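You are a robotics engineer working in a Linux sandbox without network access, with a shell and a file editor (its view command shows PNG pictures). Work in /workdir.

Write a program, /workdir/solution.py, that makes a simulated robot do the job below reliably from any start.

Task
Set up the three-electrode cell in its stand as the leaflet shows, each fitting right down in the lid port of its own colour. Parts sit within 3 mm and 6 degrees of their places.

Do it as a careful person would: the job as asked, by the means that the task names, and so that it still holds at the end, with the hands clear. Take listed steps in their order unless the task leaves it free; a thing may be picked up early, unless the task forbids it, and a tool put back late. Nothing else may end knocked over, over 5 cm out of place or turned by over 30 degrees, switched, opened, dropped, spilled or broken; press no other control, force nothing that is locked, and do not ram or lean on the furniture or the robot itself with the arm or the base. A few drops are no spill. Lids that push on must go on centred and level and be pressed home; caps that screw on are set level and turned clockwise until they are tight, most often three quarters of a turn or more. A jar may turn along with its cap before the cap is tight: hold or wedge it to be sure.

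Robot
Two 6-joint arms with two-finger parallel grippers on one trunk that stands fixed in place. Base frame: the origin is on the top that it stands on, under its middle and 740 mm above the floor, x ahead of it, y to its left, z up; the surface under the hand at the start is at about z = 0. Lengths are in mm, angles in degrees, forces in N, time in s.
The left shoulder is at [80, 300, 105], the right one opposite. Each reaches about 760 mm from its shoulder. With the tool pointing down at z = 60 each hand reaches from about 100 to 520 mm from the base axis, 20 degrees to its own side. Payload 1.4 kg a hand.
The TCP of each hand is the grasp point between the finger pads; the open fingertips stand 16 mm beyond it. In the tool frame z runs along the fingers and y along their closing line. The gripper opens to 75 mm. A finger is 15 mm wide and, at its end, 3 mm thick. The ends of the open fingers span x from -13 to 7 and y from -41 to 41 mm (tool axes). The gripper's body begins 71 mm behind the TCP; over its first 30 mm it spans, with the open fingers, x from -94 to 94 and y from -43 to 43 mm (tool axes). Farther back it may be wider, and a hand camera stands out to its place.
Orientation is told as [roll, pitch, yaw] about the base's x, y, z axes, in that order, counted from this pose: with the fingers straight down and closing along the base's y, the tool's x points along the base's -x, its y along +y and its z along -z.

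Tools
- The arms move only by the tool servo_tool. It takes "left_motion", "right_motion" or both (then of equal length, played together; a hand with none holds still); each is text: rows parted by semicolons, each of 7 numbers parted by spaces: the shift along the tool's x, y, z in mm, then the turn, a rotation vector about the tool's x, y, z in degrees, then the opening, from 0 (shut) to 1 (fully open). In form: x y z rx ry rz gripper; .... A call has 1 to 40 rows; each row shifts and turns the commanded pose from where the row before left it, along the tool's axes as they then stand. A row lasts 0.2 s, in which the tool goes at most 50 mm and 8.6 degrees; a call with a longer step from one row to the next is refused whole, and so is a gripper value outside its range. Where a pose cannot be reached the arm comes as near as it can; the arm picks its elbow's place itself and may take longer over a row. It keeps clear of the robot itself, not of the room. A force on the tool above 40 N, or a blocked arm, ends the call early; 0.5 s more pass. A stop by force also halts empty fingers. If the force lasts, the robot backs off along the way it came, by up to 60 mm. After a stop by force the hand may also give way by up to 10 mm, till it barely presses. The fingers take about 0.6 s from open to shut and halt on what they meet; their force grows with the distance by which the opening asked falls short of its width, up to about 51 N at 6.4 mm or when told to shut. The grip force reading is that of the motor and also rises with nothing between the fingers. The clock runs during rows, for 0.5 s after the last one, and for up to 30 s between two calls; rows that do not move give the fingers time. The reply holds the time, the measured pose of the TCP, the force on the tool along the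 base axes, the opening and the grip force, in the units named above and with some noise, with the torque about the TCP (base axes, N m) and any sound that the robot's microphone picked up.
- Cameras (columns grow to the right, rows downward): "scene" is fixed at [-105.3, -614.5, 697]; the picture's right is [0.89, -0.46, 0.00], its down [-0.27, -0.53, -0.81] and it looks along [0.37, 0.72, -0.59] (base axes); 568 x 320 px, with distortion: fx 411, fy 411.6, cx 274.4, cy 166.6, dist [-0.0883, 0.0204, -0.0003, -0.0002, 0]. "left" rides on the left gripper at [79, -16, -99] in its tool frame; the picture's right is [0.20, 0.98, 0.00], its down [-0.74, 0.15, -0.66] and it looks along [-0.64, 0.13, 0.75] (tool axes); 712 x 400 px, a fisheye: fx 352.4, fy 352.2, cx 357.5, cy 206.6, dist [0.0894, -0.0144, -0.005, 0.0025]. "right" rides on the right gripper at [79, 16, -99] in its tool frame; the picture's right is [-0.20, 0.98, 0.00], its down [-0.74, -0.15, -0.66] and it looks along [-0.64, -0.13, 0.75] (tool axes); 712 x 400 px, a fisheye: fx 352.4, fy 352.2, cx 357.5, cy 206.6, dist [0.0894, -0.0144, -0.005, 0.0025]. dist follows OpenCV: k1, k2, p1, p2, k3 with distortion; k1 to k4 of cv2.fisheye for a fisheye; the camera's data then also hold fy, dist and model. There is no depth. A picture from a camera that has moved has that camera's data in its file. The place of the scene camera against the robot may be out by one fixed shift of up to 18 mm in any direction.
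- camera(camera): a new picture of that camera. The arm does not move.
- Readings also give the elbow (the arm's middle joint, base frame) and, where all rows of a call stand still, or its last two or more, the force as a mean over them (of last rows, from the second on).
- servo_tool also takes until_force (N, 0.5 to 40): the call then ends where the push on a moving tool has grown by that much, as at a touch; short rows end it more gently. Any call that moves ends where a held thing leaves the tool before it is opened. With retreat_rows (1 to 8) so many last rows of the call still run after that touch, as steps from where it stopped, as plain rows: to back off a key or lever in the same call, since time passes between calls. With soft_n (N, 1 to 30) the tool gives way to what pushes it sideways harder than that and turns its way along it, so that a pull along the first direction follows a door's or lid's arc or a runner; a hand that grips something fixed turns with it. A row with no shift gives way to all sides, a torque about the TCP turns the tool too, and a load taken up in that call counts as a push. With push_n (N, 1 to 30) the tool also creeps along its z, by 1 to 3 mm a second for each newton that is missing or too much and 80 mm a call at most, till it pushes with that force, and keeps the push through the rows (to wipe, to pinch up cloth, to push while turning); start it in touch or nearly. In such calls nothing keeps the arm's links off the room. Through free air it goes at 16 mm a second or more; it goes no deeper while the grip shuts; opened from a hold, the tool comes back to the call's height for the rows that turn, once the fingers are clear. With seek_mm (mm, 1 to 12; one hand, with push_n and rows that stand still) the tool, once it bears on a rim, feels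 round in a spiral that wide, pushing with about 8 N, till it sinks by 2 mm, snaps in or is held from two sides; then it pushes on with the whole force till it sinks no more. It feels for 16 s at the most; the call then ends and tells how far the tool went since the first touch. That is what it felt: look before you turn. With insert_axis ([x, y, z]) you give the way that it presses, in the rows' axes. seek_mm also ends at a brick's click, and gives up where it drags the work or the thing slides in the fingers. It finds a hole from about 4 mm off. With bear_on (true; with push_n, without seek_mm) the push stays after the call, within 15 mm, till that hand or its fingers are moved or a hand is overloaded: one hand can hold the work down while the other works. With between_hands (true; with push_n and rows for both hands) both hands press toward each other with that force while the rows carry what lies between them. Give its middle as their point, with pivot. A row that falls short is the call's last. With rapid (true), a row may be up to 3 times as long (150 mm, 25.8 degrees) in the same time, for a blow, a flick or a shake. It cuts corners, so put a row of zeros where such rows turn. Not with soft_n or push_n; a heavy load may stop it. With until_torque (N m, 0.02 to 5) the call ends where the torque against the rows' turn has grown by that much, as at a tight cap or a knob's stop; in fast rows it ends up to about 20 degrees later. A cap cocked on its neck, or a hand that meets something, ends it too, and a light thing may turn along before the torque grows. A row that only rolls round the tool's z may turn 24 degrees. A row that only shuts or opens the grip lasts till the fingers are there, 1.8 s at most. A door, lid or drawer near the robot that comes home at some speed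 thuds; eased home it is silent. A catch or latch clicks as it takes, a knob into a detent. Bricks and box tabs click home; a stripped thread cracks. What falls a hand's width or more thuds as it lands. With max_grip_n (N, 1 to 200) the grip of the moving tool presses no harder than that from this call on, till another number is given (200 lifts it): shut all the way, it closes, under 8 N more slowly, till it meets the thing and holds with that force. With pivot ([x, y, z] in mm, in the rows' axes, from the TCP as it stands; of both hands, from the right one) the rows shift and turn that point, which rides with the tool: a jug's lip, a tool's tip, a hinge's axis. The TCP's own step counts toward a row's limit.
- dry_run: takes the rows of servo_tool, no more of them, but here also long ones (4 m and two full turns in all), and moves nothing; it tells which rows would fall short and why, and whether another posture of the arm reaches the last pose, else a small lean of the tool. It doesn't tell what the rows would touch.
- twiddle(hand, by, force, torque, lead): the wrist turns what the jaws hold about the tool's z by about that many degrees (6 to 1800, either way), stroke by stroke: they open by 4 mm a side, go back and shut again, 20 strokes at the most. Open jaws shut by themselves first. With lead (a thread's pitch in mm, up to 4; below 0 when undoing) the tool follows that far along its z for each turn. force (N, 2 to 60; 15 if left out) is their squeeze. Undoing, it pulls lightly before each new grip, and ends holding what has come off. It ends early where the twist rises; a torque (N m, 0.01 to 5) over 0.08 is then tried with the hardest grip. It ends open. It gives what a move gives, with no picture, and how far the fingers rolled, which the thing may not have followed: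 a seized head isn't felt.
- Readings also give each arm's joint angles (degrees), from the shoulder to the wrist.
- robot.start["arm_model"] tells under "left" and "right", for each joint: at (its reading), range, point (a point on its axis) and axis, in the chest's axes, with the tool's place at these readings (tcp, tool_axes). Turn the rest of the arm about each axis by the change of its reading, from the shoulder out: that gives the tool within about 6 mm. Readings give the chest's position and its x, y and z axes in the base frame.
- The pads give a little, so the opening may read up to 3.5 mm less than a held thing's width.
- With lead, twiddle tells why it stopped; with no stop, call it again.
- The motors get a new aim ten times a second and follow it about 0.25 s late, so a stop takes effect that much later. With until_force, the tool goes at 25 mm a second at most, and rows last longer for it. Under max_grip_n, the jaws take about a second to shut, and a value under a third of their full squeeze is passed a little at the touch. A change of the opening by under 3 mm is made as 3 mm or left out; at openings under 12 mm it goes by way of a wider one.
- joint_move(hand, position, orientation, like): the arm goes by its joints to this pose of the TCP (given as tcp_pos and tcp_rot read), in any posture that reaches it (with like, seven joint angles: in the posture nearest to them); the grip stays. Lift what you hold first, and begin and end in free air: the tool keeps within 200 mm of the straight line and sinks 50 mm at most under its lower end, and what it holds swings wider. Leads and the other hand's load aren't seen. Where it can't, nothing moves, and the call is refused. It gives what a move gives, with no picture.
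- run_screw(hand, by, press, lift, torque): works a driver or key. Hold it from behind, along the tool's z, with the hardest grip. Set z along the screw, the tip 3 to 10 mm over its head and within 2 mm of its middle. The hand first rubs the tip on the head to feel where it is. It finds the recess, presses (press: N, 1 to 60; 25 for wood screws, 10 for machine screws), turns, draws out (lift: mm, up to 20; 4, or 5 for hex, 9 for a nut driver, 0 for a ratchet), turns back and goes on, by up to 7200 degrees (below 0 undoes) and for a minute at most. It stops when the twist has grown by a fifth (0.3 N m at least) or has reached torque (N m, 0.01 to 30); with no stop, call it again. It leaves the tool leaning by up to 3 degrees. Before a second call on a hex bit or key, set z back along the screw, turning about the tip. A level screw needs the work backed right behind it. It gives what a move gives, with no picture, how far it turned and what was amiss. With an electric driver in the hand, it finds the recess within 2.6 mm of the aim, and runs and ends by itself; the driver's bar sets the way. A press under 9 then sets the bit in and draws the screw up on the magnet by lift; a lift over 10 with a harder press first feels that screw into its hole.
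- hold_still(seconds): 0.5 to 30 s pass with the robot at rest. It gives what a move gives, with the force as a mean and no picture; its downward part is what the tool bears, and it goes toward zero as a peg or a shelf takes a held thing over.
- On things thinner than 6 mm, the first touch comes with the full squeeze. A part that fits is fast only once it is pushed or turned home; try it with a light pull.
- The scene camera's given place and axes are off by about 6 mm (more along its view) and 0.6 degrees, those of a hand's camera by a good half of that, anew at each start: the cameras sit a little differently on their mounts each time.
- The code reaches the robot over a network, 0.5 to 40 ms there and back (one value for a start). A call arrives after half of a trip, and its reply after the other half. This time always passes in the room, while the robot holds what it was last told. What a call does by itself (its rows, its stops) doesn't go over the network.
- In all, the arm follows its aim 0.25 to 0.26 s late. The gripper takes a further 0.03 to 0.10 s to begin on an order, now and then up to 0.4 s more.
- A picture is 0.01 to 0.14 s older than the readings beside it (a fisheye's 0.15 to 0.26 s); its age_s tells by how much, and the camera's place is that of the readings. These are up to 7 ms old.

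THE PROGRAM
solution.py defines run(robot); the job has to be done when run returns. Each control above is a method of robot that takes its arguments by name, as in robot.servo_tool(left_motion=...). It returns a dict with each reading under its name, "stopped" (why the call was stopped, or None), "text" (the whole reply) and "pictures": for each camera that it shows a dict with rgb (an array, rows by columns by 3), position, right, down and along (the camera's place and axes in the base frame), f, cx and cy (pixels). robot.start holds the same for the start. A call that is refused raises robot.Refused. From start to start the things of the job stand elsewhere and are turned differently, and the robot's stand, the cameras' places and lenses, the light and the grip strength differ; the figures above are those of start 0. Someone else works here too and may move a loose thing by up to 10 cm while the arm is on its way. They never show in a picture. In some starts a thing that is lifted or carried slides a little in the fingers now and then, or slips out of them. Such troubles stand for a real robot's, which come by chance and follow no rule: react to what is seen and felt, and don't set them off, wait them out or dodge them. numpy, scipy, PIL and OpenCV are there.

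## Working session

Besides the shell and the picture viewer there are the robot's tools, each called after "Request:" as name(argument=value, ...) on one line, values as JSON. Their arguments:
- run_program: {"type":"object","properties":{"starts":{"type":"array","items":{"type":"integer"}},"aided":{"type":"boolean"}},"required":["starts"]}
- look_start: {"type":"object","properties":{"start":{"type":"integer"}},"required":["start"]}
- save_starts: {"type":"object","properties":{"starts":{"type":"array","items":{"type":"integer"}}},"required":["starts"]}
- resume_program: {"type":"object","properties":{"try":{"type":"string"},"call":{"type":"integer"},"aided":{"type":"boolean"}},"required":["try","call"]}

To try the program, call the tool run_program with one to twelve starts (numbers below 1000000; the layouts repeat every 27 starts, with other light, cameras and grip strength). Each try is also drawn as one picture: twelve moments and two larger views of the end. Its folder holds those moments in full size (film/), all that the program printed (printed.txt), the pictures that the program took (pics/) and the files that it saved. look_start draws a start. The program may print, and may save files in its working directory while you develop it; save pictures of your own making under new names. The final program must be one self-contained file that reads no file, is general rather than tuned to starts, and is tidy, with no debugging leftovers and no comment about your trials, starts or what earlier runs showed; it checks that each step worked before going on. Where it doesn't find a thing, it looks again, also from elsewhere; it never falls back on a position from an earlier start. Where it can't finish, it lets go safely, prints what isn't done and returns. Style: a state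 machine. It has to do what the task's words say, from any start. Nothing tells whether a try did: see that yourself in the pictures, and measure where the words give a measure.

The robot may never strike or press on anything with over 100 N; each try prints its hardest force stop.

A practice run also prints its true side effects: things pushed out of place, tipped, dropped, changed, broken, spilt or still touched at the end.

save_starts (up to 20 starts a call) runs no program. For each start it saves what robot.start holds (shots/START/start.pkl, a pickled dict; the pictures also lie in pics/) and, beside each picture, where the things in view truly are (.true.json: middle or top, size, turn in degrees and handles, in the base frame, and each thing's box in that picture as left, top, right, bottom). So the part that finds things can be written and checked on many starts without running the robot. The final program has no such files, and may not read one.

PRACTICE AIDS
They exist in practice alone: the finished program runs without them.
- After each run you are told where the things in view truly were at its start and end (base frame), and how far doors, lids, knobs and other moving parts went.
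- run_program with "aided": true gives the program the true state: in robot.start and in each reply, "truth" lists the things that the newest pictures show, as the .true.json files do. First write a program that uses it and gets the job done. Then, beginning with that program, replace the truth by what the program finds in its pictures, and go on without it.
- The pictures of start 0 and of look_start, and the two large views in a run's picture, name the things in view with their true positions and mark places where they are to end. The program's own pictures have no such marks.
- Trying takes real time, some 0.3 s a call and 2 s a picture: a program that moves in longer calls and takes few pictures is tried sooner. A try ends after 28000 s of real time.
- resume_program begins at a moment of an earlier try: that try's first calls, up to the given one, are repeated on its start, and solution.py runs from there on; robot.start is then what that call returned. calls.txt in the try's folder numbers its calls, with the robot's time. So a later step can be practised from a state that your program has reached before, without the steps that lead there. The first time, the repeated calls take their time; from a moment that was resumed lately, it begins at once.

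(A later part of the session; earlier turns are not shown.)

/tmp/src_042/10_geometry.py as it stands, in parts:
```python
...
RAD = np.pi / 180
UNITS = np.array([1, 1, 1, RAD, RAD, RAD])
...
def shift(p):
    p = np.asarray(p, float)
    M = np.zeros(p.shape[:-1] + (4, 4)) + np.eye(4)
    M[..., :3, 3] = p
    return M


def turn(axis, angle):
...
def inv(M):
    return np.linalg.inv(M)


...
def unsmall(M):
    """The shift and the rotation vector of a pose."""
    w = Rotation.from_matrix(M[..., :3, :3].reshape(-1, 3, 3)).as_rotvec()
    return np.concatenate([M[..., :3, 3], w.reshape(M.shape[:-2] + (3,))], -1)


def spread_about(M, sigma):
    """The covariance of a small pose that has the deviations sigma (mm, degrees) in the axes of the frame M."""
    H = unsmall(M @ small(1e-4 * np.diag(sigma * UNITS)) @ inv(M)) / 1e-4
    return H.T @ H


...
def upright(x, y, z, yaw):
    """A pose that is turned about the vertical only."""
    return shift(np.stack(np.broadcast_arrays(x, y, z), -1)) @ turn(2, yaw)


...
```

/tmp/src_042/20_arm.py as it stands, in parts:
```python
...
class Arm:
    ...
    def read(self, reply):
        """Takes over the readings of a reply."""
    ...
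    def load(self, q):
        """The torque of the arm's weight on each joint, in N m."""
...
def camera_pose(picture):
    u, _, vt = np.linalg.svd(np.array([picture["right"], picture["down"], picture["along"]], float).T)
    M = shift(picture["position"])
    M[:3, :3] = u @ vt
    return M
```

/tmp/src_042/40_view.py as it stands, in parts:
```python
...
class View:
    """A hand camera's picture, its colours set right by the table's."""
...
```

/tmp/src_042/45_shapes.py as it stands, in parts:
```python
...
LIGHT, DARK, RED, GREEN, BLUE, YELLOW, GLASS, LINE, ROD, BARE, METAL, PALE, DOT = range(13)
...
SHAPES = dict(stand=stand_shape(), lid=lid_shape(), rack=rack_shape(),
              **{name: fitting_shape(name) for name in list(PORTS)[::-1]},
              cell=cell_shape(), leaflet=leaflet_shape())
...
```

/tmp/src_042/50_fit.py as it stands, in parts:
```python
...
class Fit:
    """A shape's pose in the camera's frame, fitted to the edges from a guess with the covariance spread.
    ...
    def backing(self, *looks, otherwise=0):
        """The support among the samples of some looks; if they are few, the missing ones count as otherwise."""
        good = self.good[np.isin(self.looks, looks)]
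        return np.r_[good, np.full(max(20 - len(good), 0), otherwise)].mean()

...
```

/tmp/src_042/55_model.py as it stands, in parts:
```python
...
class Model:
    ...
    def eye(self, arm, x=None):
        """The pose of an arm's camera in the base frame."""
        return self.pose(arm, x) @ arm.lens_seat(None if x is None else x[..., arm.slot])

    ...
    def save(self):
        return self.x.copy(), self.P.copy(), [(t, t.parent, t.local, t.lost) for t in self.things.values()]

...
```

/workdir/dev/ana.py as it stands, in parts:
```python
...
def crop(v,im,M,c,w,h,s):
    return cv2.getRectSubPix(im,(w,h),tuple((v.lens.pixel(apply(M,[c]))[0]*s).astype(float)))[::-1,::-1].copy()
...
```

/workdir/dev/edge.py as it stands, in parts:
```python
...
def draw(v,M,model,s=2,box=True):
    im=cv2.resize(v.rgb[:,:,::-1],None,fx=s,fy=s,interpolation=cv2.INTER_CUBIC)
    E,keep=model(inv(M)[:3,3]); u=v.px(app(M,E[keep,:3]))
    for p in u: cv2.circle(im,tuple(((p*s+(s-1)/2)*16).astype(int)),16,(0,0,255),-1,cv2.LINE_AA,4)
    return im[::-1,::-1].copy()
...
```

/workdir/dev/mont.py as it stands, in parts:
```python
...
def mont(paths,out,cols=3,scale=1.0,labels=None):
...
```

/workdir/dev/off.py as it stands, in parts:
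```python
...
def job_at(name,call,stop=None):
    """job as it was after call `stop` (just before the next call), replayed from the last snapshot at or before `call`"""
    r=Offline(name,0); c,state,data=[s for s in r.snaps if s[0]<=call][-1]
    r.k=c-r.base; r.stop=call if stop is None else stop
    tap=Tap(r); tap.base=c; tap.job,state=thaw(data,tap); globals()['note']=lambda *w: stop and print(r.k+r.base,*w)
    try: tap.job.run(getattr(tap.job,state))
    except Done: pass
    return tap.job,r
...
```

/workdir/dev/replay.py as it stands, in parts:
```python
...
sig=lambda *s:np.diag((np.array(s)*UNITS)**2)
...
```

```bash
cd /workdir; cat src/50_fit.py; sed -n 1,200p src/40_view.py | grep -n "class \|def " ; cat dev/replay.py | head -40; cat runs/042_start5025/pics/030_right.json; sed -n 1,45p runs/043_start5025/notes.txt | cut -c1-150
```

```text
# ---------------------------------------------------------------- fitting a shape to a picture

def trace(view, M, E):
    """Edge samples in the picture: pixels, outward normals, and how the pixels move with a small pose after M."""
    X = apply(M, E[:, :3])
    uv = view.lens.pixel(X)
    J = np.stack([(view.lens.pixel(X + 0.01 * axis) - uv) / 0.01 for axis in M[:3, :3].T], -1)
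    along, out = (np.einsum("nij,nj->ni", J, E[:, k:k + 3]) for k in (3, 6))
    normal = unit(along[:, ::-1] * [1, -1])
    normal *= np.where((normal * out).sum(1) < 0, -1, 1)[:, None]
    return uv, normal, np.concatenate([J, np.cross(E[:, None, :3], J)], -1)


def find_edges(view, uv, normal, looks, reach, gauge):
    """Along each normal, the offset and strength of the likeliest edge within reach pixels; rods are gauge wide."""
    def section(middle):
        at = middle[:, None, None] + s[:, None, None] * normal[:, None, None]
        at = at + np.linspace(-1, 1, 5)[:, None] * along[:, None, None]
        at = at.reshape(len(uv), -1, 2).astype(np.float32)
        colours = cv2.remap(view.image, at, None, cv2.INTER_CUBIC, borderMode=cv2.BORDER_REPLICATE)
        return colours.reshape(len(uv), -1, 5, 3).mean(2)

    s = np.arange(-np.ceil(reach.max()) - 2, np.ceil(reach.max()) + 2.1, 0.5)
    along = normal[:, ::-1] * [1, -1] * np.where(looks == ROD, 4, 1.2)[:, None]
    cut = section(uv)
    level = np.einsum("nsc,nc->ns", cut, MIX[looks])
    ridge, step = level[:, 3:-3] - (level[:, :-6] + level[:, 6:]) / 2, level[:, 2:-4] - level[:, 4:-2]
    strength = np.where((looks == LINE)[:, None], ridge, step)
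    if ROD in looks:
        other = section(uv - gauge[:, None] * normal)
        one, two = cut[:, 2:-4] - cut[:, 4:-2], other[:, 4:-2] - other[:, 2:-4]
        alike = (one * two).sum(-1) / (np.maximum(norm(one), norm(two)) + 1e-6)
        strength = np.where((looks == ROD)[:, None], np.sqrt(np.maximum(alike, 0) * (norm(one) + norm(two))), strength)
    before, here, after = strength[:, :-2], strength[:, 1:-1], strength[:, 2:]
    s = s[4:-4] / reach[:, None]
    merit = np.where((here >= before) & (here > after) & (np.abs(s) <= 1), np.minimum(here, 25) * np.exp(-s * s), 0)
    at = np.arange(len(uv)), merit.argmax(1)
    a, b, c = before[at], here[at], after[at]
    return s[at] * reach + 0.25 * (a - c) / np.minimum(a - 2 * b + c, -1e-6), np.where(merit[at] > 0, b, 0)


def root(S):
    """A square root of a covariance."""
    values, vectors = np.linalg.eigh((S + S.T) / 2)
    return vectors * np.sqrt(np.maximum(values, 1e-14))


def rough_fit(view, M, E, spread):
    """The small pose after M, within the covariance spread, that best lays the samples on edges of their look."""
    E = E[E[:, 9] < LINE]
    E = E[::len(E) // 120 + 1]
    uv, normal, J = trace(view, M, E)
    L, looks = root(spread), E[:, 9].astype(int)
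    moves = (J @ L).reshape(-1, 6) / np.sqrt(len(E))
    _, sizes, ways = np.linalg.svd(moves, full_matrices=False)
    weight = (normal[:, :, None] * -MIX[looks][:, None]).reshape(-1, 6).astype(np.float32)
    typical = np.where(looks == GLASS, 8, 25)
    best, width = np.zeros((1, 6)), np.full(6, 1.3)
    for blur in (6, 3, 3, 1.5, 1.5, 1):
        if blur > 1.5 and sizes[0] * width[0] < blur:
            continue
        n = 2500 if len(best) == 1 and sizes[0] > 4 else 700
        z = np.vstack([best, best[RNG.integers(0, len(best), n)] + RNG.normal(0, 1, (n, 6)) * width @ ways])
        at = np.clip(np.rint(uv + np.einsum("nij,kj->kni", J @ L, z)).astype(int), 0, view.lens.size - 1)
        slopes = view.slope(blur).reshape(-1, 6)[at[..., 1] * view.lens.size[0] + at[..., 0]]
        slope = np.einsum("kni,ni->kn", slopes, weight)
        score = np.tanh(slope / typical).mean(1) - 0.004 * (z * z).sum(1)
        best = z[np.argsort(-score)[:12]]
        width = np.minimum(0.6, 0.45 * blur / (sizes + 1e-9))
    return L @ best[0]


class Fit:
    """A shape's pose in the camera's frame, fitted to the edges from a guess with the covariance spread.

    good tells which of the samples in sight lie on an edge, and support is their share. information and pull give the
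    cost of a further small pose d as d.information.d / 2 - pull.d, from the edges alone.
    """

    def __init__(self, view, shape, guess, spread, in_sight=None):
        self.view, self.shape, self.in_sight = view, shape, in_sight
        self.M, self.support, self.surprise = guess, 0.0, np.inf
        self.looks = self.good = np.zeros(0, bool)
        E = self.samples()
        self.count = (E[:, 9] < LINE).sum()
        if self.count < 12:
            return
        d = rough_fit(view, guess, E, spread)
        prior = np.eye(6 + len(MIX)) / 0.25 ** 2
        prior[:6, :6] = np.linalg.inv(spread + np.diag([1e-4] * 3 + [1e-9] * 3))
        for reach in (4, 3, 2.5, 2, 1.5):
            self.M = guess @ small(d)
            if reach in (4, 2.5):
                E = self.samples()
            if (E[:, 9] < LINE).sum() < 8:
                return
            uv, normal, J = trace(view, self.M, E)
            looks = E[:, 9].astype(int)
            J = np.einsum("ni,nij->nj", normal, J)
            gauge = 2 * ROD_RADIUS * (J[:, :3] * E[:, 6:9]).sum(1)
            offset, strength = find_edges(view, uv, normal, looks, np.where(looks == ROD, 1.5, 1) * reach, gauge)
            # Blur makes all edges of one look seem a little swollen or shrunk; that is fitted along with the pose.
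            J = np.c_[J, np.eye(len(MIX))[looks]]
            step, far = np.zeros(len(prior)), np.r_[d, np.zeros(len(MIX))]
            variance = 0.25 ** 2 + (2.0 / (strength + 1e-3)) ** 2
            for _ in range(3):
                miss = offset - J @ step
                weight = (strength > 2) / variance / (1 + miss ** 2 / (variance + (0.25 * reach) ** 2)) ** 2
                weight *= min(1, 50 / len(E))
                A = J.T @ (J * weight[:, None])
                step += np.linalg.solve(A + prior, J.T @ (weight * miss) - prior @ (far + step))
            d = unsmall(small(d) @ small(step[:6]))
        self.M, miss = guess @ small(d), offset - J @ step
        self.information = A[:6, :6] - A[:6, 6:] @ np.linalg.solve(A[6:, 6:] + prior[6:, 6:], A[6:, :6])
        self.pull = J[:, :6].T @ (weight * miss)
        self.looks, self.good = looks, (np.abs(miss) < 0.9) & (strength > np.where(looks < GLASS, 6, 3))
        self.support = self.good[looks != ROD].mean()
        self.surprise = d @ prior[:6, :6] @ d
        self.E, self.found, self.normal, self.weight, self.miss, self.strength = E, uv + offset[:, None] * normal, normal, weight, miss, strength #DEV

    def backing(self, *looks, otherwise=0):
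        """The support among the samples of some looks; if they are few, the missing ones count as otherwise."""
        good = self.good[np.isin(self.looks, looks)]
        return np.r_[good, np.full(max(20 - len(good), 0), otherwise)].mean()

    def samples(self):
        """The shape's edge samples that are in sight."""
        E, shows = self.shape.edges(inv(self.M)[:3, 3])
        X = apply(self.M, E[:, :3])
        facing = shows.sum()
        shows &= self.view.lens.usable(self.view.lens.pixel(X))
        if self.in_sight:
            shows[shows] = self.in_sight(X[shows])
        self.share = shows.sum() / max(facing, 1)
        self.index = np.flatnonzero(shows) #DEV
        return E[shows]


def candidates(views, spots, yaws, low, high, step, unseen=0.15):
    """Upright poses on the table between two corners where the spots have their looks, as (score, pose), best first.
    Each view is a lens, its pose, its likenesses and its hidden pixels; a spot that none shows scores as unseen."""
    rim = int(max(norm(np.array(points)[:, :2]).max() for _, points in spots) / step) + 2
    size = ((np.array(high) - low) / step).astype(int) + 1
    grid = low + step * np.mgrid[-rim:size[0] + rim, -rim:size[1] + rim].transpose(1, 2, 0)
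    planes = {}
    for look, z in {(look, p[2]) for look, points in spots for p in points}:
        total, weights = 1e-3 * unseen, 1e-3
        for lens, eye, maps, hidden in views:
            X = apply(inv(eye), np.dstack([grid, np.full(grid.shape[:2], z)]))
            uv = lens.pixel(X).astype(np.float32)
            weight = cv2.remap(np.float32(~hidden), uv, None, cv2.INTER_NEAREST) * np.float32(400 / norm(X)) ** 2
            total, weights = total + weight / 255 * cv2.remap(maps[look], uv, None, cv2.INTER_LINEAR), weights + weight
        planes[look, z] = total / weights
    best, best_yaw = np.zeros(size, np.float32), np.zeros(size)
    for yaw in yaws:
        score = 1
        for look, points in spots:
            cells = np.rint(apply(turn(2, yaw * RAD), points)[:, :2] / step).astype(int) + rim
            hits = sum(planes[look, p[2]][i:i + size[0], j:j + size[1]] for p, (i, j) in zip(points, cells))
            score = score * (hits / len(points) + 0.03)
        best_yaw[score > best] = yaw * RAD
        best = np.maximum(best, score)
    peaks = np.argwhere((best == cv2.dilate(best, np.ones((11, 11)))) & (best > 0.25 ** len(spots)))
    peaks = sorted(map(tuple, peaks), key=lambda k: -best[k])[:5]
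    return [(best[k] ** (1 / len(spots)), upright(*(low + step * np.array(k)), 0, best_yaw[k])) for k in peaks]
5:class Lens:
8:    def __init__(self, picture, arm):
15:    def pixel(self, X):
22:    def ray(self, uv):
30:    def holds(self, uv, border=3):
33:    def gripper_mask(self, mount, width):
44:    def usable(self, uv):
50:    def shows(self, eye, points, border, reach):
60:class View:
63:    def __init__(self, picture, arm, fingers=False):
71:    def table_colour(self, rgb, eye):
85:    def read(self, image, X):
89:    def slope(self, blur):
100:    def likeness(self):
102:        def ramp(v, none, full):
from lib import *
NAMES={'cell stand':'stand','cell lid':'lid','glass cell':'cell','electrode holder':'rack','port stopper':'black','gas tube':'yellow','counter electrode':'red','reference electrode':'blue','working electrode':'green'}
def tpose(t): return upright(t['centre'][0],t['centre'][1],0,t['yaw']*RAD)
sig=lambda *s:np.diag((np.array(s)*UNITS)**2)
def draw(v,M,E,good=None,s=2,im=None):
    if im is None: im=cv2.resize(v.rgb.clip(0,255).astype(np.uint8)[:,:,::-1],None,fx=s,fy=s,interpolation=cv2.INTER_CUBIC)
    for k,p in enumerate(v.lens.pixel(apply(M,E[:,:3]))): cv2.circle(im,tuple(((p*s+(s-1)/2)*16).astype(int)),14,(0,255,0) if good is not None and good[k] else (255,0,255),-1,cv2.LINE_AA,4)
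    return im
def crop(v,im,M,c,w,h,s):
    return cv2.getRectSubPix(im,(w,h),tuple((v.lens.pixel(apply(M,[c]))[0]*s).astype(float)))[::-1,::-1].copy()
def replay(run,stop=999,verbose=False,skip=lambda k,e:False):
    start,log,T1=pickle.load(open(f'/workdir/runs/{run}/log.pkl','rb'))
    A={s:Arm(Fake(start),s) for s in ('left','right')}; m=Model(list(A.values())); obs=[]
    T={NAMES[t['name']]:t for t in start['truth'] if t['name'] in NAMES}; T={**{NAMES[n]:t for n,t in T1.items() if n in NAMES},**T}
    for n in ('stand','lid','cell','rack'): m.put(m.things[n],None,tpose(T[n]),sig(.5,.5,.1,.03,.03,.5))
    for n in SLOTS: m.put(m.things[n],m.things['rack'],shift([SLOTS[n],0,78]),sig(.4,.4,.2,.5,.5,.1))
    for s,a in A.items():
        v=View(start['pictures'][s],a,True); pr=lambda x:inv(a.lens_seat(x[...,a.slot])); F=Fit(v,fingers_shape(a.width),*m.expect(pr)); m.update(pr,F.M,F.information,F.pull)
    for k,e in enumerate(log[:stop]):
        a=A[e['side']]; a.read(e['reply'])
        if skip(k,e): continue
        m.age(); v=View(e['pic'],a); line=''
        for n,t in m.things.items():
            if n in ('rack','leaflet'): continue
            pr=lambda x:inv(m.eye(a,x))@m.pose(t,x); M,S=m.expect(pr)
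            if not v.usable(v.lens.pixel(M[:3,3]+M[:3,2]*20)) and n!='rack': continue
            C=m.eye(a)
            def sight(X,C=C,t=t):
                h=np.zeros(len(X),bool)
                for o in m.things.values():
                    if o is not t and not o.lost: B=inv(m.pose(o))@C; h|=o.shape.hides(apply(B,X),B[:3,3],0 if t.parent is o else 0.5)
                return ~h
            F=Fit(v,t.shape,M,S+sig(.3,.3,.3,.1,.1,.1),sight)
            if F.count<20: continue
            line+=' %s %.2f/%d/%.0f'%(n,F.support,F.count,F.surprise)
            if F.support>NEED.get(n,2) and F.surprise<40: m.update(pr,F.M,F.information,F.pull)
            obs.append(dict(k=k,n=n,v=v,M=m.expect(pr)[0],S=m.expect(pr)[1],F=F,sight=sight,tag=e['tag']))
        v.slopes={}
        if verbose: print(k,e['side'][0],line)
    return m,A,obs
{"position": [421.4, 122.9, 139.8], "right": [-0.77, -0.4385, -0.4636], "down": [-0.4738, -0.0937, 0.8757], "along": [-0.4273, 0.8938, -0.1356], "f": 352.4, "cx": 357.5, "cy": 206.6, "fy": 352.2, "dist": [0.0894, -0.0144, -0.005, 0.0025], "model": "fisheye", "age_s": 0.217}0 -- survey None
4    look l sta+ lid+ cel+
6    look r sta+ gre+ blu+ bla+ yel+ rac+
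6 -- choose None
6 left tilt 20 rise 62
6 -- approach cell
8    look l lid+
10    look l lid+ cel+
10 -- grasp cell
11 grip miss [ 0.9  0.3 -0.1]
12 width 56.3 21.9
12 -- lift cell
13 -- carry cell
15       fit cell 0.71 n160 su0 [ 0.1  0.3  0.2  0.3  0.  -0.1]
15    look l sta+ cel+
17       fit cell 0.47 n135 su1 [-0.2 -0.1 -0.3  0.   0.1  0. ]
17    look r sta+ lid+ gre+ red+ rac+ cel+
17 -- align cell
19       fit cell 0.48 n145 su1 [-0.2  0.2 -0.6  0.  -0.  -0. ]
19    look r sta+ lid+ gre+ red+ rac+ cel+
20       fit cell 0.73 n160 su0 [-0.   0.   0.1 -0.   0.   0.2]
20    look l sta+ cel+
20 offset [ 0.04  0.22 26.09] [0.11 0.13 0.12] lean 0.3
22    stroke [-0.47  0.74 23.86] lean 0.0
23       fit cell 0.50 n143 su0 [-0.1  0.1  0.1 -0.  -0.  -0.1]
23    look r sta+ lid+ gre+ red+ rac+ cel+
23 offset [-0.33  0.68 23.94] lean 0.0
23 -- enter cell
25 entered [ 0.37  0.6  12.94] [-1.  -0.2 -0.1]
26       fit cell 0.38 n105 su3 [-2.8  0.5 -1.3  0.3  1.7 -0. ]
26       fit cell 0.23 n105 su9 [10.  -1.4 -9.2 -1.3 -9.8 -0.1]
26       fit cell 0.46 n90 su2 [ 1.  -0.1 -4.7 -0.2 -2.2 -0. ]
26       fit cell 0.25 n75 su2 [ 3.3 -0.3 -3.4  0.1 -0.4  0. ]
26    look r sta+ lid+ gre+ red+ rac+
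26 seen [ 0.25  0.43 13.14] lean 0.0
26 -- lower cell
27 down [0.1  0.55 0.82] [-0.9  0.3  0.1]
28       fit cell 0.52 n74 su0 [-0.4 -0.1 -0.1 -0.1  0.   0. ]
28    look r sta+ lid+ gre+ red+ rac+ cel+
28 seen [0.37 0.9  0.69] lean 0.2 lid 140.9 [-135.7 -141.6]
28 -- release cell
30 -- check cell
31    look l sta+ lid+ cel+
32    look r sta+ lid+ gre+ red+ rac+ cel-
32 sits cell [-0.14  0.14 -0.05] lean 0.1 lid 140.9 [-135.7 -141.4]
```

```bash
cd /workdir; sed -n 1,100p src/40_view.py; cat dev/lib.py; grep -n "Part(\|PARTS" -A3 src/70_plan.py | head -50; grep -n "def slide" -A32 src/20_arm.py; grep -n "def stroke" -A30 src/20_arm.py
```

```text
# ---------------------------------------------------------------- pictures

class Lens:
    """The fisheye of a hand camera, and the part of its picture that the own gripper hides."""

    def __init__(self, picture, arm):
        self.f = np.array([picture["f"], picture.get("fy", picture["f"])])
        self.c = np.array([picture["cx"], picture["cy"]])
        self.k = np.array(picture["dist"])
        self.size = np.array(picture["rgb"].shape[1::-1])
        self.hidden = self.gripper_mask(arm.lens_seat(), arm.width)

    def pixel(self, X):
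        r = np.hypot(X[..., 0], X[..., 1]) + 1e-9
        t = np.minimum(np.arctan2(r, X[..., 2]), 1.5)
        t2, k = t * t, self.k
        bent = t * (1 + t2 * (k[0] + t2 * (k[1] + t2 * (k[2] + t2 * k[3]))))
        return X[..., :2] * (bent / r)[..., None] * self.f + self.c

    def ray(self, uv):
        m = (np.asarray(uv, float) - self.c) / self.f
        d = t = norm(m)[..., None] + 1e-12
        for _ in range(12):
            t2, k = t * t, self.k
            t = d / (1 + t2 * (k[0] + t2 * (k[1] + t2 * (k[2] + t2 * k[3]))))
        return np.concatenate([m / d * np.sin(t), np.cos(t)], -1)

    def holds(self, uv, border=3):
        return ((uv > border) & (uv < self.size - 1 - border)).all(-1)

    def gripper_mask(self, mount, width):
        mask = np.zeros(self.size[::-1], np.uint8)
        parts = [[(x, side * (width / 2 + y), z)
                  for z, near, far, thick in FINGER[k:k + 2] for x in (near, far) for y in (0, thick)]
                 for side in (-1, 1) for k in range(len(FINGER) - 1)]
        parts += [[(x, y, z) for x, z in ((-80, -58), (12, -58), (12, -90)) for y in (y0, y0 + 20)]
                  for y0 in range(-70, 70, 20)]
        for part in parts:
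            cv2.fillConvexPoly(mask, cv2.convexHull(self.pixel(apply(inv(mount), part)).astype(np.int32)), 1)
        return cv2.dilate(mask, np.ones((7, 7), np.uint8)) > 0

    def usable(self, uv):
        """Which pixels are in the picture and not hidden by the gripper."""
        ok = self.holds(uv)
        k = np.clip(np.rint(uv).astype(int), 0, self.size - 1)
        return ok & ~self.hidden[k[..., 1], k[..., 0]]

    def shows(self, eye, points, border, reach):
        """Which points a camera at eye has well inside its picture and within reach."""
        X = apply(inv(eye), points)
        uv = self.pixel(X)
        return self.usable(uv) & self.holds(uv, border) & (norm(X) < reach)


TABLE = np.array([95, 118, 138], np.float32)  # The colour that the table is given in every picture.


class View:
    """A hand camera's picture, its colours set right by the table's."""

    def __init__(self, picture, arm, fingers=False):
        self.lens, self.arm = Lens(picture, arm), arm
        rgb = np.asarray(picture["rgb"], np.float32)
        self.rgb = rgb * TABLE / self.table_colour(rgb, arm.hand() @ arm.lens_seat())
        self.lens.hidden &= not fingers
        self.image = cv2.GaussianBlur(138 * (self.rgb / 138) ** 1.5, (0, 0), 0.6)
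        self.slopes = {}

    def table_colour(self, rgb, eye):
        """The commonest bluish colour among the pixels that look onto the table."""
        uv = np.mgrid[4:self.lens.size[0]:8, 4:self.lens.size[1]:8].reshape(2, -1).T
        rays = self.lens.ray(uv) @ eye[:3, :3].T
        foot = eye[:3, 3] - rays * (eye[2, 3] / np.minimum(rays[:, 2:], -1e-3))
        on = (foot[:, 0] > 0) & (foot[:, 0] < 650) & (np.abs(foot[:, 1]) < 700) & ~self.lens.hidden[uv[:, 1], uv[:, 0]]
        colours = rgb[uv[on, 1], uv[on, 0]] + 1
        blue = np.log(colours[:, 2] / colours[:, 0])
        colours = colours[(colours[:, 1] > 35) & (blue < 0.8)]
        if len(colours) < 100:
            return TABLE
        blue = np.log(colours[:, 2] / colours[:, 0])
        return np.median(colours[blue > np.percentile(blue, 85) - 0.1], 0)

    def read(self, image, X):
        """What an image of this view has at points that are given in the camera's frame."""
        return cv2.remap(image, self.lens.pixel(X)[None].astype(np.float32), None, cv2.INTER_LINEAR)[0]

    def slope(self, blur):
        """The colour gradients, along columns and rows, of the picture blurred by so many pixels."""
        if blur not in self.slopes:
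            soft = cv2.GaussianBlur(self.rgb, (0, 0), blur)
            slopes = np.stack([cv2.Sobel(soft, cv2.CV_32F, 1 - k, k, scale=blur * 2.5 / 8) for k in (0, 1)], 2)
            slopes[self.lens.hidden] = 0
            slopes[[0, -1]] = slopes[:, [0, -1]] = 0
            self.slopes[blur] = slopes
        return self.slopes[blur]

    @cached_property
    def likeness(self):
import sys,glob,pickle,json,os,time
sys.path.insert(0,'/workdir/dev')
for _f in sorted(glob.glob('/workdir/src/*.py')): exec(compile(open(_f).read(),_f,'exec'))
from mont import mont
np.set_printoptions(precision=2,suppress=True,linewidth=200)
class Fake:
    def __init__(s,start): s.start=start
def shot(n): return pickle.load(open(f'/workdir/shots/{n}/start.pkl','rb'))
19:    return Part("lid", (*PORTS[name], LID_TOP), SHAFT[name], grips, side_grips, 12, (26, opening), 40, 20)
20-
21-
22:PARTS = dict(cell=Part("stand", (0, 0, 15.2), 19.8, [(46, -1, 0)], [(46, -1, 0), (35, -1, 10), (58, -1, 10)],
23-                       57, (OPEN, OPEN), 25, 22),
24:             lid=Part("cell", (0, 0, 59.9), 9.4, [(14.5, -1, 10)], [], 59, (OPEN, OPEN), 35, 20),
25-             **{name: fitting_part(name) for name in PORTS})
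26-BACK_OFF = 60  # How far a hand stands back from the lid before and after it is passed on.
27-
--
31:    return SHAPES[name].blocks[-1][-1] - PARTS[name].grips[0][0] + 38
32-
33-
34-def tip_of(name):
--
98:        part, thing = PARTS[name], self.things[name]
99-        rises = max(part.depth + RUN_UP + 8, stand_off(name)) + np.arange(0, 100, 20)
100-        poses = shift(np.outer(np.r_[0, rises[0] / 2, rises], UP)) @ hands[:, None]
101-        merit, rise = np.full(len(hands), -np.inf), np.zeros(len(hands))
--
129:        part, thing, best = PARTS[name], self.things[name], (-np.inf,)
130-        seat, yaws = self.model.pose(under) @ local, turn(2, np.arange(0, 360, 7.5) * RAD)
131-        self.open_up(W[:3, 3], seat[:3, 3])
132-        options = [(0.15 * abs(tilt - part.tilt) + 4 * k, tilt, *grip)
--
163:        side, (height, x, z) = np.sign(taker.base[1]), PARTS["lid"].grips[0]
164-        hands = (shift(RNG.uniform([230, 20, 220], [450, 100, 340], (n, 3)) * [1, side, 1])
165-                 @ turn(2, side * RNG.uniform(50, 130, n) * RAD) @ turn(1, RNG.uniform(60, 120, n) * RAD)
166-                 @ turn(2, RNG.uniform(-np.pi, np.pi, n)))
--
195:        merit, rise = self.rate(arm, name, seat @ yaws @ inv(hold), hold, under, PARTS[name].openings[1])
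196-        merit -= 0.08 * np.abs(angles) * (name == "lid")
197-        return yaws[np.argmax(merit)] if np.isfinite(merit.max()) else None, rise[np.argmax(merit)]
198-
245:    def slide(self, T, speed, free=True):
246-        """Takes the tool along a straight line to the true pose T."""
247-        here = self.hand()
248-        step = unsmall(inv(here) @ T) / UNITS
249-        path = self.solve(between(here, T, int(max(norm(step[:3]) / 3, norm(step[3:]))) + 2)[1:])
250-        if self.spare(path).min() < min(self.spare(self.q), 0) - 2:
251-            raise Trouble("the %s arm cannot reach there" % self.side)
252-        self.follow(path, speed, free)
253-
254-    def stroke(self, T, point, axis, beyond=0):
255-        """Backs off against axis and runs in again, so that a point on the tool comes to rest where the tool at T has
256-        it, or passes there and goes on beyond. Joints start with a jerk, so each gets a run-up or is left alone."""
257-        line = self.solve(shift(np.r_[-RUN_UP, np.linspace(0, beyond, 6)][:, None] * axis) @ T)
258-        if self.spare(line).min() < -2:
259-            raise Trouble("the %s arm cannot reach there" % self.side)
260-        goal, run = line[1].copy(), line[1] - line[0]
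261-        tip = self.hand(goal + np.vstack([np.zeros(6), 1e-4 * np.eye(6)])) @ shift(point)
262-        J = (unsmall(inv(tip[0]) @ tip[1:]) * [1, 1, 1, 25, 25, 25]).T / 1e-4
263-        idle = np.abs(run) < 0.25 * RAD
264-        for still in (idle, idle & (np.arange(6) > 3), idle & False):
265-            change = np.where(still, self.q - goal, 0)
266-            change[~still] = np.linalg.lstsq(J[:, ~still], -J @ change, rcond=1e-3)[0]
267-            if norm(J @ change) < 0.35:
268-                break
269-        goal += change
270-        run = np.where(still, 0, np.where(idle, 1, np.sign(run)) * np.maximum(np.abs(run), RAD))
271-        path = goal - np.linspace(1, 0, 9)[1:, None] * run
272-        if beyond:
273-            path = np.vstack([path, goal + np.where(idle, 0, line[2:] - line[1])])
274-        self.follow(np.linspace(self.q, goal - run, 6)[1:], 60)
275-        self.follow(path, 25, free=not beyond)
276-
277-    def grip(self, width, force=200):
254:    def stroke(self, T, point, axis, beyond=0):
255-        """Backs off against axis and runs in again, so that a point on the tool comes to rest where the tool at T has
256-        it, or passes there and goes on beyond. Joints start with a jerk, so each gets a run-up or is left alone."""
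257-        line = self.solve(shift(np.r_[-RUN_UP, np.linspace(0, beyond, 6)][:, None] * axis) @ T)
258-        if self.spare(line).min() < -2:
259-            raise Trouble("the %s arm cannot reach there" % self.side)
260-        goal, run = line[1].copy(), line[1] - line[0]
261-        tip = self.hand(goal + np.vstack([np.zeros(6), 1e-4 * np.eye(6)])) @ shift(point)
262-        J = (unsmall(inv(tip[0]) @ tip[1:]) * [1, 1, 1, 25, 25, 25]).T / 1e-4
263-        idle = np.abs(run) < 0.25 * RAD
264-        for still in (idle, idle & (np.arange(6) > 3), idle & False):
265-            change = np.where(still, self.q - goal, 0)
266-            change[~still] = np.linalg.lstsq(J[:, ~still], -J @ change, rcond=1e-3)[0]
267-            if norm(J @ change) < 0.35:
268-                break
269-        goal += change
270-        run = np.where(still, 0, np.where(idle, 1, np.sign(run)) * np.maximum(np.abs(run), RAD))
271-        path = goal - np.linspace(1, 0, 9)[1:, None] * run
272-        if beyond:
273-            path = np.vstack([path, goal + np.where(idle, 0, line[2:] - line[1])])
274-        self.follow(np.linspace(self.q, goal - run, 6)[1:], 60)
275-        self.follow(path, 25, free=not beyond)
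276-
277-    def grip(self, width, force=200):
278-        """Sets the jaws and waits for them."""
279-        self.opening = min(width / OPEN, 1)
280-        self.play(np.array([self.aim] * (8 if width == 0 else 4)), max_grip_n=force)
281-
282-
283-def camera_pose(picture):
284-    u, _, vt = np.linalg.svd(np.array([picture["right"], picture["down"], picture["along"]], float).T)
```

```bash
cd /workdir; cat > dev/t82.py <<'E'
# cell pose against the stand in the pictures of a run without a log
from off import *
from PIL import Image
run='042_start5025'
class A:
    def __init__(s,pic,real,width): s.C=camera_pose(pic); s.real=real; s.width=width
    def lens_seat(s): return s.real.lens_seat()
    def hand(s): return s.C@inv(s.lens_seat())
j,_=job_at('043_start5025',28)
arms={a.side:a for a in j.arms}
W=upright(285,345,0,163*RAD)
ims=[];labs=[]
for n,width in [('020_left',56.3),('023_right',0),('025_right',0),('026_left',56.3),('030_right',0),('034_right',0),('037_right',0),('041_right',0),('048_right',0),('052_left',75),('053_right',0),('055_right',0),('058_right',0),('064_left',75)]:
    pic=json.load(open(f'/workdir/runs/{run}/pics/{n}.json')); pic['rgb']=np.array(Image.open(f'/workdir/runs/{run}/pics/{n}.png').convert('RGB'))
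    real=arms[n[4:]]; a=A(pic,real,width); v=View(pic,a)
    # correction of the reading, from the logged run
    best=None
    for k in range(4):
        M=inv(a.C)@W; S=spread_about(inv(M),np.array([5,5,5,3,3,3]))
        f=Fit(v,SHAPES['stand'],M,S); f=Fit(v,SHAPES['stand'],f.M,S/9)
        if best is None or f.support>best.support: best=f
    f=best; out=[]
    for z in np.arange(15,110,6):
        for lx,ly in ((0,0),(0,6),(0,-6),(6,0),(-6,0)):
            L=shift([0,0,z])@turn(0,lx*RAD)@turn(1,ly*RAD)
            c=Fit(v,SHAPES['cell'],f.M@L,sig(2,2,3,3,3,0.01))
            if c.count>30 and hasattr(c,'E'): out.append((c.good.sum()+(c.good&(c.looks==LINE)).sum(),c))
    im=draw(v,f.M,f.E,f.good,3)
    if out:
        out.sort(key=lambda t:-t[0]); c=out[0][1]; R=inv(W[:3,:3].T@np.eye(3) if 0 else np.eye(4))@W@inv(f.M)@c.M
        print(n,'stand %.2f'%f.support,'cell %.2f line %.2f n%d'%(c.support,c.backing(LINE),c.count),'foot',(R[:3,3]-[285,345,15.2]).round(1),'axis deg',(R[:2,2]/RAD).round(1))
        draw(v,c.M,c.E,c.good,3,im)
    ims.append(crop(v,im,f.M,[0,0,55],400,450,3)); labs.append(n)
mont(ims,'/tmp/m.png',4,1,labs)
E
cd dev; time python3 t82.py
```

```text
-- release cell
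020_left stand 0.81 cell 0.74 line 0.85 n187 foot [-1.4 -0.4 62. ] axis deg [-0.1 -0.2]
023_right stand 0.90 cell 0.33 line 0.33 n110 foot [-5.  -3.3 23.3] axis deg [-7.4  2.7]
025_right stand 0.91 cell 0.44 line 0.29 n110 foot [ 0.1  3.  24.1] axis deg [-4.3  9. ]
026_left stand 0.74 cell 0.29 line 0.22 n189 foot [ 1.2  1.8 27.9] axis deg [1.2 2.8]
030_right stand 0.90 cell 0.24 line 0.21 n180 foot [ 1.3 -0.7 -5.5] axis deg [0.4 2. ]
034_right stand 0.83 cell 0.27 line 0.29 n110 foot [ 4.  -0.5  6.1] axis deg [-7.3  7.7]
037_right stand 0.82 cell 0.26 line 0.36 n170 foot [-1.2 -1.1 -5.7] axis deg [2.5 2.3]
041_right stand 0.81 cell 0.24 line 0.32 n171 foot [-0.6 -1.5 -5.1] axis deg [2.1 2.2]
048_right stand 0.79 cell 0.21 line 0.37 n170 foot [-0.8 -2.6 -7.4] axis deg [1.3 5.7]
052_left stand 0.66 cell 0.66 line 0.76 n219 foot [-0.9 -0.5  7.7] axis deg [9.1 2.2]
053_right stand 0.85 cell 0.23 line 0.25 n180 foot [-4.7 -5.  -1.7] axis deg [-7.8  2.6]
055_right stand 0.80 cell 0.27 line 0.33 n184 foot [ 4.8 -0.6 -1.4] axis deg [ 3.4 -5.2]
058_right stand 0.77 cell 0.38 line 0.61 n233 foot [-0.8 -2.5  8.7] axis deg [8.6 2.6]
064_left stand 0.76 cell 0.60 line 0.15 n73 foot [-0.4  0.8  6.7] axis deg [8.6 1.7]
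real	0m36.572s
user	0m36.286s
sys	0m0.356s
```

```bash
cd /workdir; python3 - <<'E'
from PIL import Image, ImageDraw
names=[('013_left',(200,0,500,330)),('020_left',(200,0,500,330)),('026_left',(200,0,500,330)),('052_left',(200,0,500,330)),('023_right',(260,30,560,360)),('025_right',(260,30,560,360)),('030_right',(260,30,560,360)),('034_right',(260,30,560,360))]
W,H=450,495
im=Image.new('RGB',(W*4,H*2))
for i,(n,b) in enumerate(names):
    p=Image.open('runs/042_start5025/pics/%s.png'%n).convert('RGB').crop(b).resize((W,H),Image.LANCZOS)
    ImageDraw.Draw(p).text((4,4),n,fill='yellow')
    im.paste(p,(i%4*W,i//4*H))
im.save('/tmp/m5025b.png')
E
```

```text
(no output)
```

View /tmp/m5025b.png

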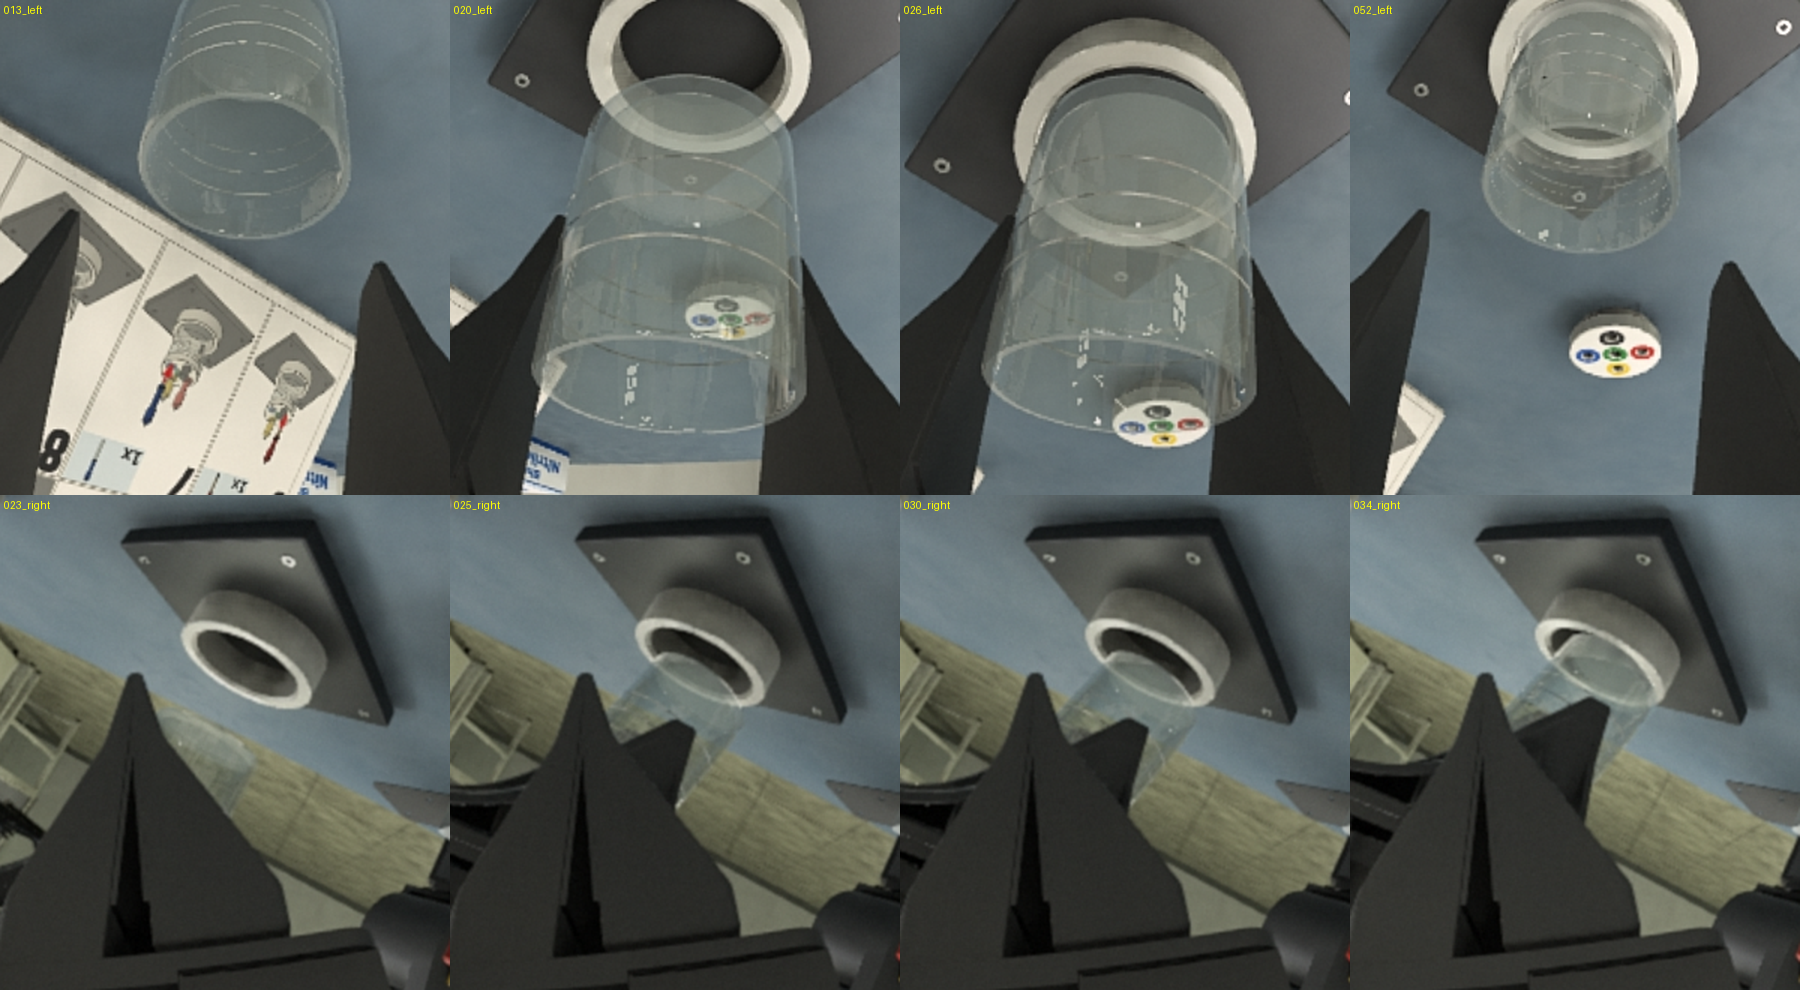

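```bash
cd /workdir; cat > dev/t83.py <<'E'
from off import *
from PIL import Image
run='042_start5025'
class A:
    def __init__(s,pic,real,width): s.C=camera_pose(pic); s.real=real; s.width=width
    def lens_seat(s): return s.real.lens_seat()
    def hand(s): return s.C@inv(s.lens_seat())
j,_=job_at('043_start5025',28)
arms={a.side:a for a in j.arms}
W=upright(285,345,0,163*RAD)
def load(n,width):
    pic=json.load(open(f'/workdir/runs/{run}/pics/{n}.json')); pic['rgb']=np.array(Image.open(f'/workdir/runs/{run}/pics/{n}.png').convert('RGB'))
    a=A(pic,arms[n[4:]],width); v=View(pic,a)
    M=inv(a.C)@W; S=spread_about(inv(M),np.array([5,5,5,3,3,3]))
    f=max((Fit(v,SHAPES['stand'],Fit(v,SHAPES['stand'],M,S).M,S/9) for _ in range(3)),key=lambda f:f.support)
    return a,v,f
a,v,f=load('020_left',56.3); c=Fit(v,SHAPES['cell'],f.M@shift([1,0,77]),sig(2,2,3,3,3,.01)); print(c.support); Mc=c.M
print('hand axis',a.hand()[:3,2])
a,v,f=load('026_left',56.3); print('hand axis',a.hand()[:3,2])
c=Fit(v,SHAPES['cell'],Mc,sig(1,1,1,1,1,.01)); R=W@inv(f.M)@c.M
print(c.support,c.backing(LINE),'foot',(R[:3,3]-[285,345,15.2]).round(1),'axis deg',(R[:2,2]/RAD).round(1), unsmall(inv(Mc)@c.M)/UNITS)
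E
cd dev; python3 t83.py; grep -n "fit cell" -h /workdir/runs/043_start5025/notes.txt | head -3; grep -n "fit " /workdir/dev/x_log.py
```

```text
-- release cell
0.7242990654205608
hand axis [ 0.35  0.08 -0.93]
hand axis [ 0.16  0.05 -0.99]
0.5560747663551402 0.6792452830188679 foot [-7.8 -1.5 31.7] axis deg [11.1  2.1] [ 0.14  0.02  0.08 -0.05 -0.04  0.  ]
14:15       fit cell 0.71 n160 su0 [ 0.1  0.3  0.2  0.3  0.  -0.1]
16:17       fit cell 0.47 n135 su1 [-0.2 -0.1 -0.3  0.   0.1  0. ]
19:19       fit cell 0.48 n145 su1 [-0.2  0.2 -0.6  0.  -0.  -0. ]
92:    oldfit = Eyes.fit
97:    Eyes.fit = spyfit
109:    Eyes.look, Eyes.fit = look, oldfit
```

```bash
cd /workdir; sed -n 80,115p dev/x_log.py; cat > dev/t84.py <<'E'
import glob,re
SUP=dict(cell=.45,lid=.6,black=.58,yellow=.55,red=.6,blue=.6,green=.62)
tot={}
for f in sorted(glob.glob('/workdir/runs/0[234]*/notes.txt')):
    L=open(f).read().split('\n'); side=None; fits=[]; state=None
    for i,l in enumerate(L):
        m=re.match(r'\d+ (left|right) tilt',l)
        if m: side=m.group(1)[0]
        m=re.match(r'\d+ -- (\w+) (\w+)',l)
        if m: state=m.group(1)
        m=re.match(r'(\d+)\s+fit (\w+) ([\d.]+) n(\d+) su(\w+) \[(.*)\]',l)
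        if m: fits.append((m.group(2),float(m.group(3)),int(m.group(4)),float(m.group(5)),m.group(6))); continue
        m=re.match(r'(\d+)\s+look (\w)(.*)',l)
        if m and fits:
            n=fits[0][0]; own=m.group(2)==side; k=(n if n in('cell','lid') else 'fit',own); tot.setdefault(k,[0,0,0]); tot[k][0]+=1
            if len(fits)>1:
                tot[k][1]+=1
                a,b=fits[:2]
                acc=b[1]>SUP[n] and b[3]<30 and (a[3]>20 or b[1]>a[1]+.18) or any(c[1]>max(.55,b[1]+.1) for c in fits[2:4] if n=='cell')
                if acc:
                    tot[k][2]+=1
                    if n=='cell': print(f.split('/')[-2],m.group(1),state,'own' if own else 'other',[(x[1],x[2],x[3]) for x in fits[:4]],' '.join(b[4].split()))
            fits=[]
print(tot)
E
python3 dev/t84.py | cut -c1-200 | tail -50
```

```text
    return job, state
def run(robot, resume=None):
    tap = Tap(robot); t0 = time.time(); log = []; snaps = []; resume = resume or RESUME
    def note(*w):
        log.append(' '.join(map(str, (tap.base + len(tap.log),) + w)))
        if w[0] == '--' and tap.drops and tap.drops[-1][0] == 'end' and tap.drops[-1][1] not in tap.job.todo: raise Early
        if w[0] == '--': tap.state = w[1]; tap.misplace(); snaps.append((tap.base + len(tap.log), w[1], freeze(tap.job, w[1])))
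    globals()['note'] = note; globals()['print'] = lambda *w: (note(*w), builtins.print(*w))[0]
    look = Eyes.look
    def spy(self, arm):
        seen = look(self, arm); note('   look', arm.side[0], ' '.join(n[:3] + '-+'[int(v)] for n, v in seen.items())); return seen
    Eyes.look = spy
    oldfit = Eyes.fit
    def spyfit(self, view, thing, M, spread):
        f = oldfit(self, view, thing, M, spread)
        if isinstance(thing.parent, Arm) and f.count > 5: note('      fit', thing.name, '%.2f n%d su%.0f' % (f.support, f.count, f.surprise), (unsmall(inv(M) @ f.M) / UNITS).round(1))
        return f
    Eyes.fit = spyfit
    try:
        if resume:
            tap.start, _, old = pickle.load(open('/workdir/runs/%s/log.pkl' % resume[0], 'rb'))
            tap.base, _, data = [s for s in old if s[0] == resume[1]][0]
            tap.job, state = thaw(data, tap); tap.job.run(getattr(tap.job, resume[2] if len(resume) > 2 else state))
        else:
            tap.job = Job(tap); tap.job.run(tap.job.survey)
    except Early:
        pass
    except Exception:
        print(traceback.format_exc()[-900:])
    Eyes.look, Eyes.fit = look, oldfit
    print('todo', tap.job.todo, 'calls', len(tap.log), 'pics', sum(c[0] == 'camera' for c in tap.log), 'real %.0f cpu %.0f' % (time.time() - t0, time.process_time()), 'MB %d' % (__import__('resource').getrusage(0).ru_maxrss / 1e3), {k[:3]: round(v) for k, v in tap.spent.items()})
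    if type(robot).__name__ != 'Offline':
        open('notes.txt', 'w').write('\n'.join(log) + '\n'); pickle.dump((tap.start, (tap.base, tap.log), snaps), open('log.pkl', 'wb'))
    else: robot.notes = log
    return tap.job
023_start2004 136 carry other [(0.23, 161, 30.0), (0.65, 161, 25.0)] -0.2 -0.2 -25.7 0.5 -0.1 0.2
025_start2017 48 enter other [(0.35, 118, 3.0), (0.24, 118, 9.0), (0.56, 103, 16.0), (0.32, 76, 37.0)] -9.1 -6.6 -7.1 -6.3 8.7 0.
030_start3 23 carry own [(0.18, 162, 7.0), (0.19, 162, 2.0), (0.63, 178, 10.0), (0.65, 196, 3.0)] -5.2 0.8 -0.4 0.7 3.5 -0.
032_start17 34 lower other [(0.43, 35, 0.0), (0.49, 35, 1.0), (0.68, 74, 1.0), (0.54, 88, 4.0)] 0.1 0.2 3.3 0.1 0. -0.
032_start5 26 carry own [(0.25, 164, 6.0), (0.29, 164, 2.0), (0.62, 175, 3.0), (0.27, 197, 9.0)] -3.9 -2.2 2.5 -1.7 2.8 -0.
033_start24 130 carry other [(0.24, 52, 10.0), (0.46, 52, 14.0), (0.24, 47, 3.0), (0.29, 45, 7.0)] 5.4 0.9 10.9 1.5 -10.2 0.2
033_start24 142 carry other [(0.39, 68, 3.0), (0.34, 68, 27.0), (0.6, 76, 3.0), (0.59, 86, 10.0)] 1.2 1.2 -16.6 -0.8 7.3 -0.6
036_start17 42 enter other [(0.37, 94, 19.0), (0.33, 94, 6.0), (0.58, 72, 13.0), (0.39, 43, 3.0)] 10.5 -1.1 -5.6 -1.1 -8.6 0.
037_start26 108 carry other [(0.41, 95, 22.0), (0.72, 95, 24.0), (0.46, 132, 9.0), (0.24, 175, 5.0)] 5.8 -5.9 0.9 -9.1 -10.2 0.
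{('cell', True): [238, 48, 2], ('cell', False): [592, 149, 7], ('lid', True): [173, 2, 0], ('lid', False): [435, 30, 3], ('fit', True): [595, 1, 0], ('fit', False): [2177, 152, 23]}
```

```bash
cd /workdir; cat > dev/t85.py <<'E'
import glob,re
for f in sorted(glob.glob('/workdir/runs/0[234]*/notes.txt')):
    L=open(f).read().split('\n'); side=None; fits=[]; state=None; out=[]
    for i,l in enumerate(L):
        m=re.match(r'\d+ (left|right) tilt (\S+)',l)
        if m: side=m.group(1)[0]; tilt=m.group(2)
        m=re.match(r'\d+ -- (\w+) (\w+)',l)
        if m: state=m.group(1)
        m=re.match(r'(\d+)\s+fit (\w+) ([\d.]+) n(\d+) su(\w+) \[(.*)\]',l)
        if m: fits.append((m.group(2),float(m.group(3)),int(m.group(4)),float(m.group(5)),m.group(6))); continue
        m=re.match(r'(\d+)\s+look (\w)(.*)',l)
        if m and fits:
            n=fits[0][0]; own=m.group(2)==side
            if n=='cell' and own and len(fits)>1: out.append('%s%s t%s %s'%(m.group(1),state[0],tilt,'/'.join('%d'%(100*x[1]) for x in fits[:4])))
            fits=[]
    if out: print(f.split('/')[-2],' | '.join(out[:5]))
E
python3 dev/t85.py | cut -c1-170 | tail -40
```

```text
023_start2004 26c t20 27/37 | 31a t20 24/27 | 62c t20 25/24 | 67a t20 20/44 | 98c t20 28/24
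023_start2005 21c t20 30/25 | 26a t20 28/26 | 39c t20 27/28 | 44a t20 23/24 | 75c t20 28/30
024_start2008 31c t20 40/40/27/23
026_start2039 33c t20 33/37/34/27
030_start3 23c t20 18/19/63/65
030_start6 24a t20 44/45/28/30
031_start1 41c t66 31/32/35/28 | 47c t66 27/23/36/43
032_start25 36c t20 41/40/28/28
032_start5 26c t20 25/28/62/27
033_start2 45c t66 33/40/35/39
033_start24 35c t102 28/30/35/34 | 56c t54 36/40/23/21 | 62c t54 38/31/30/32 | 68c t54 27/26/44/38 | 74c t54 39/39/41/49
036_start13 28c t65 35/47/32/33 | 33a t65 33/37/36/27
036_start17 29c t23 30/33/33/37 | 34a t23 37/33/23/36
037_start1 54a t5 40/28/18/35
037_start26 101c t7 30/28/21/14 | 106c t7 31/31/23/14
037_start6 21c t20 43/39/25/25
```

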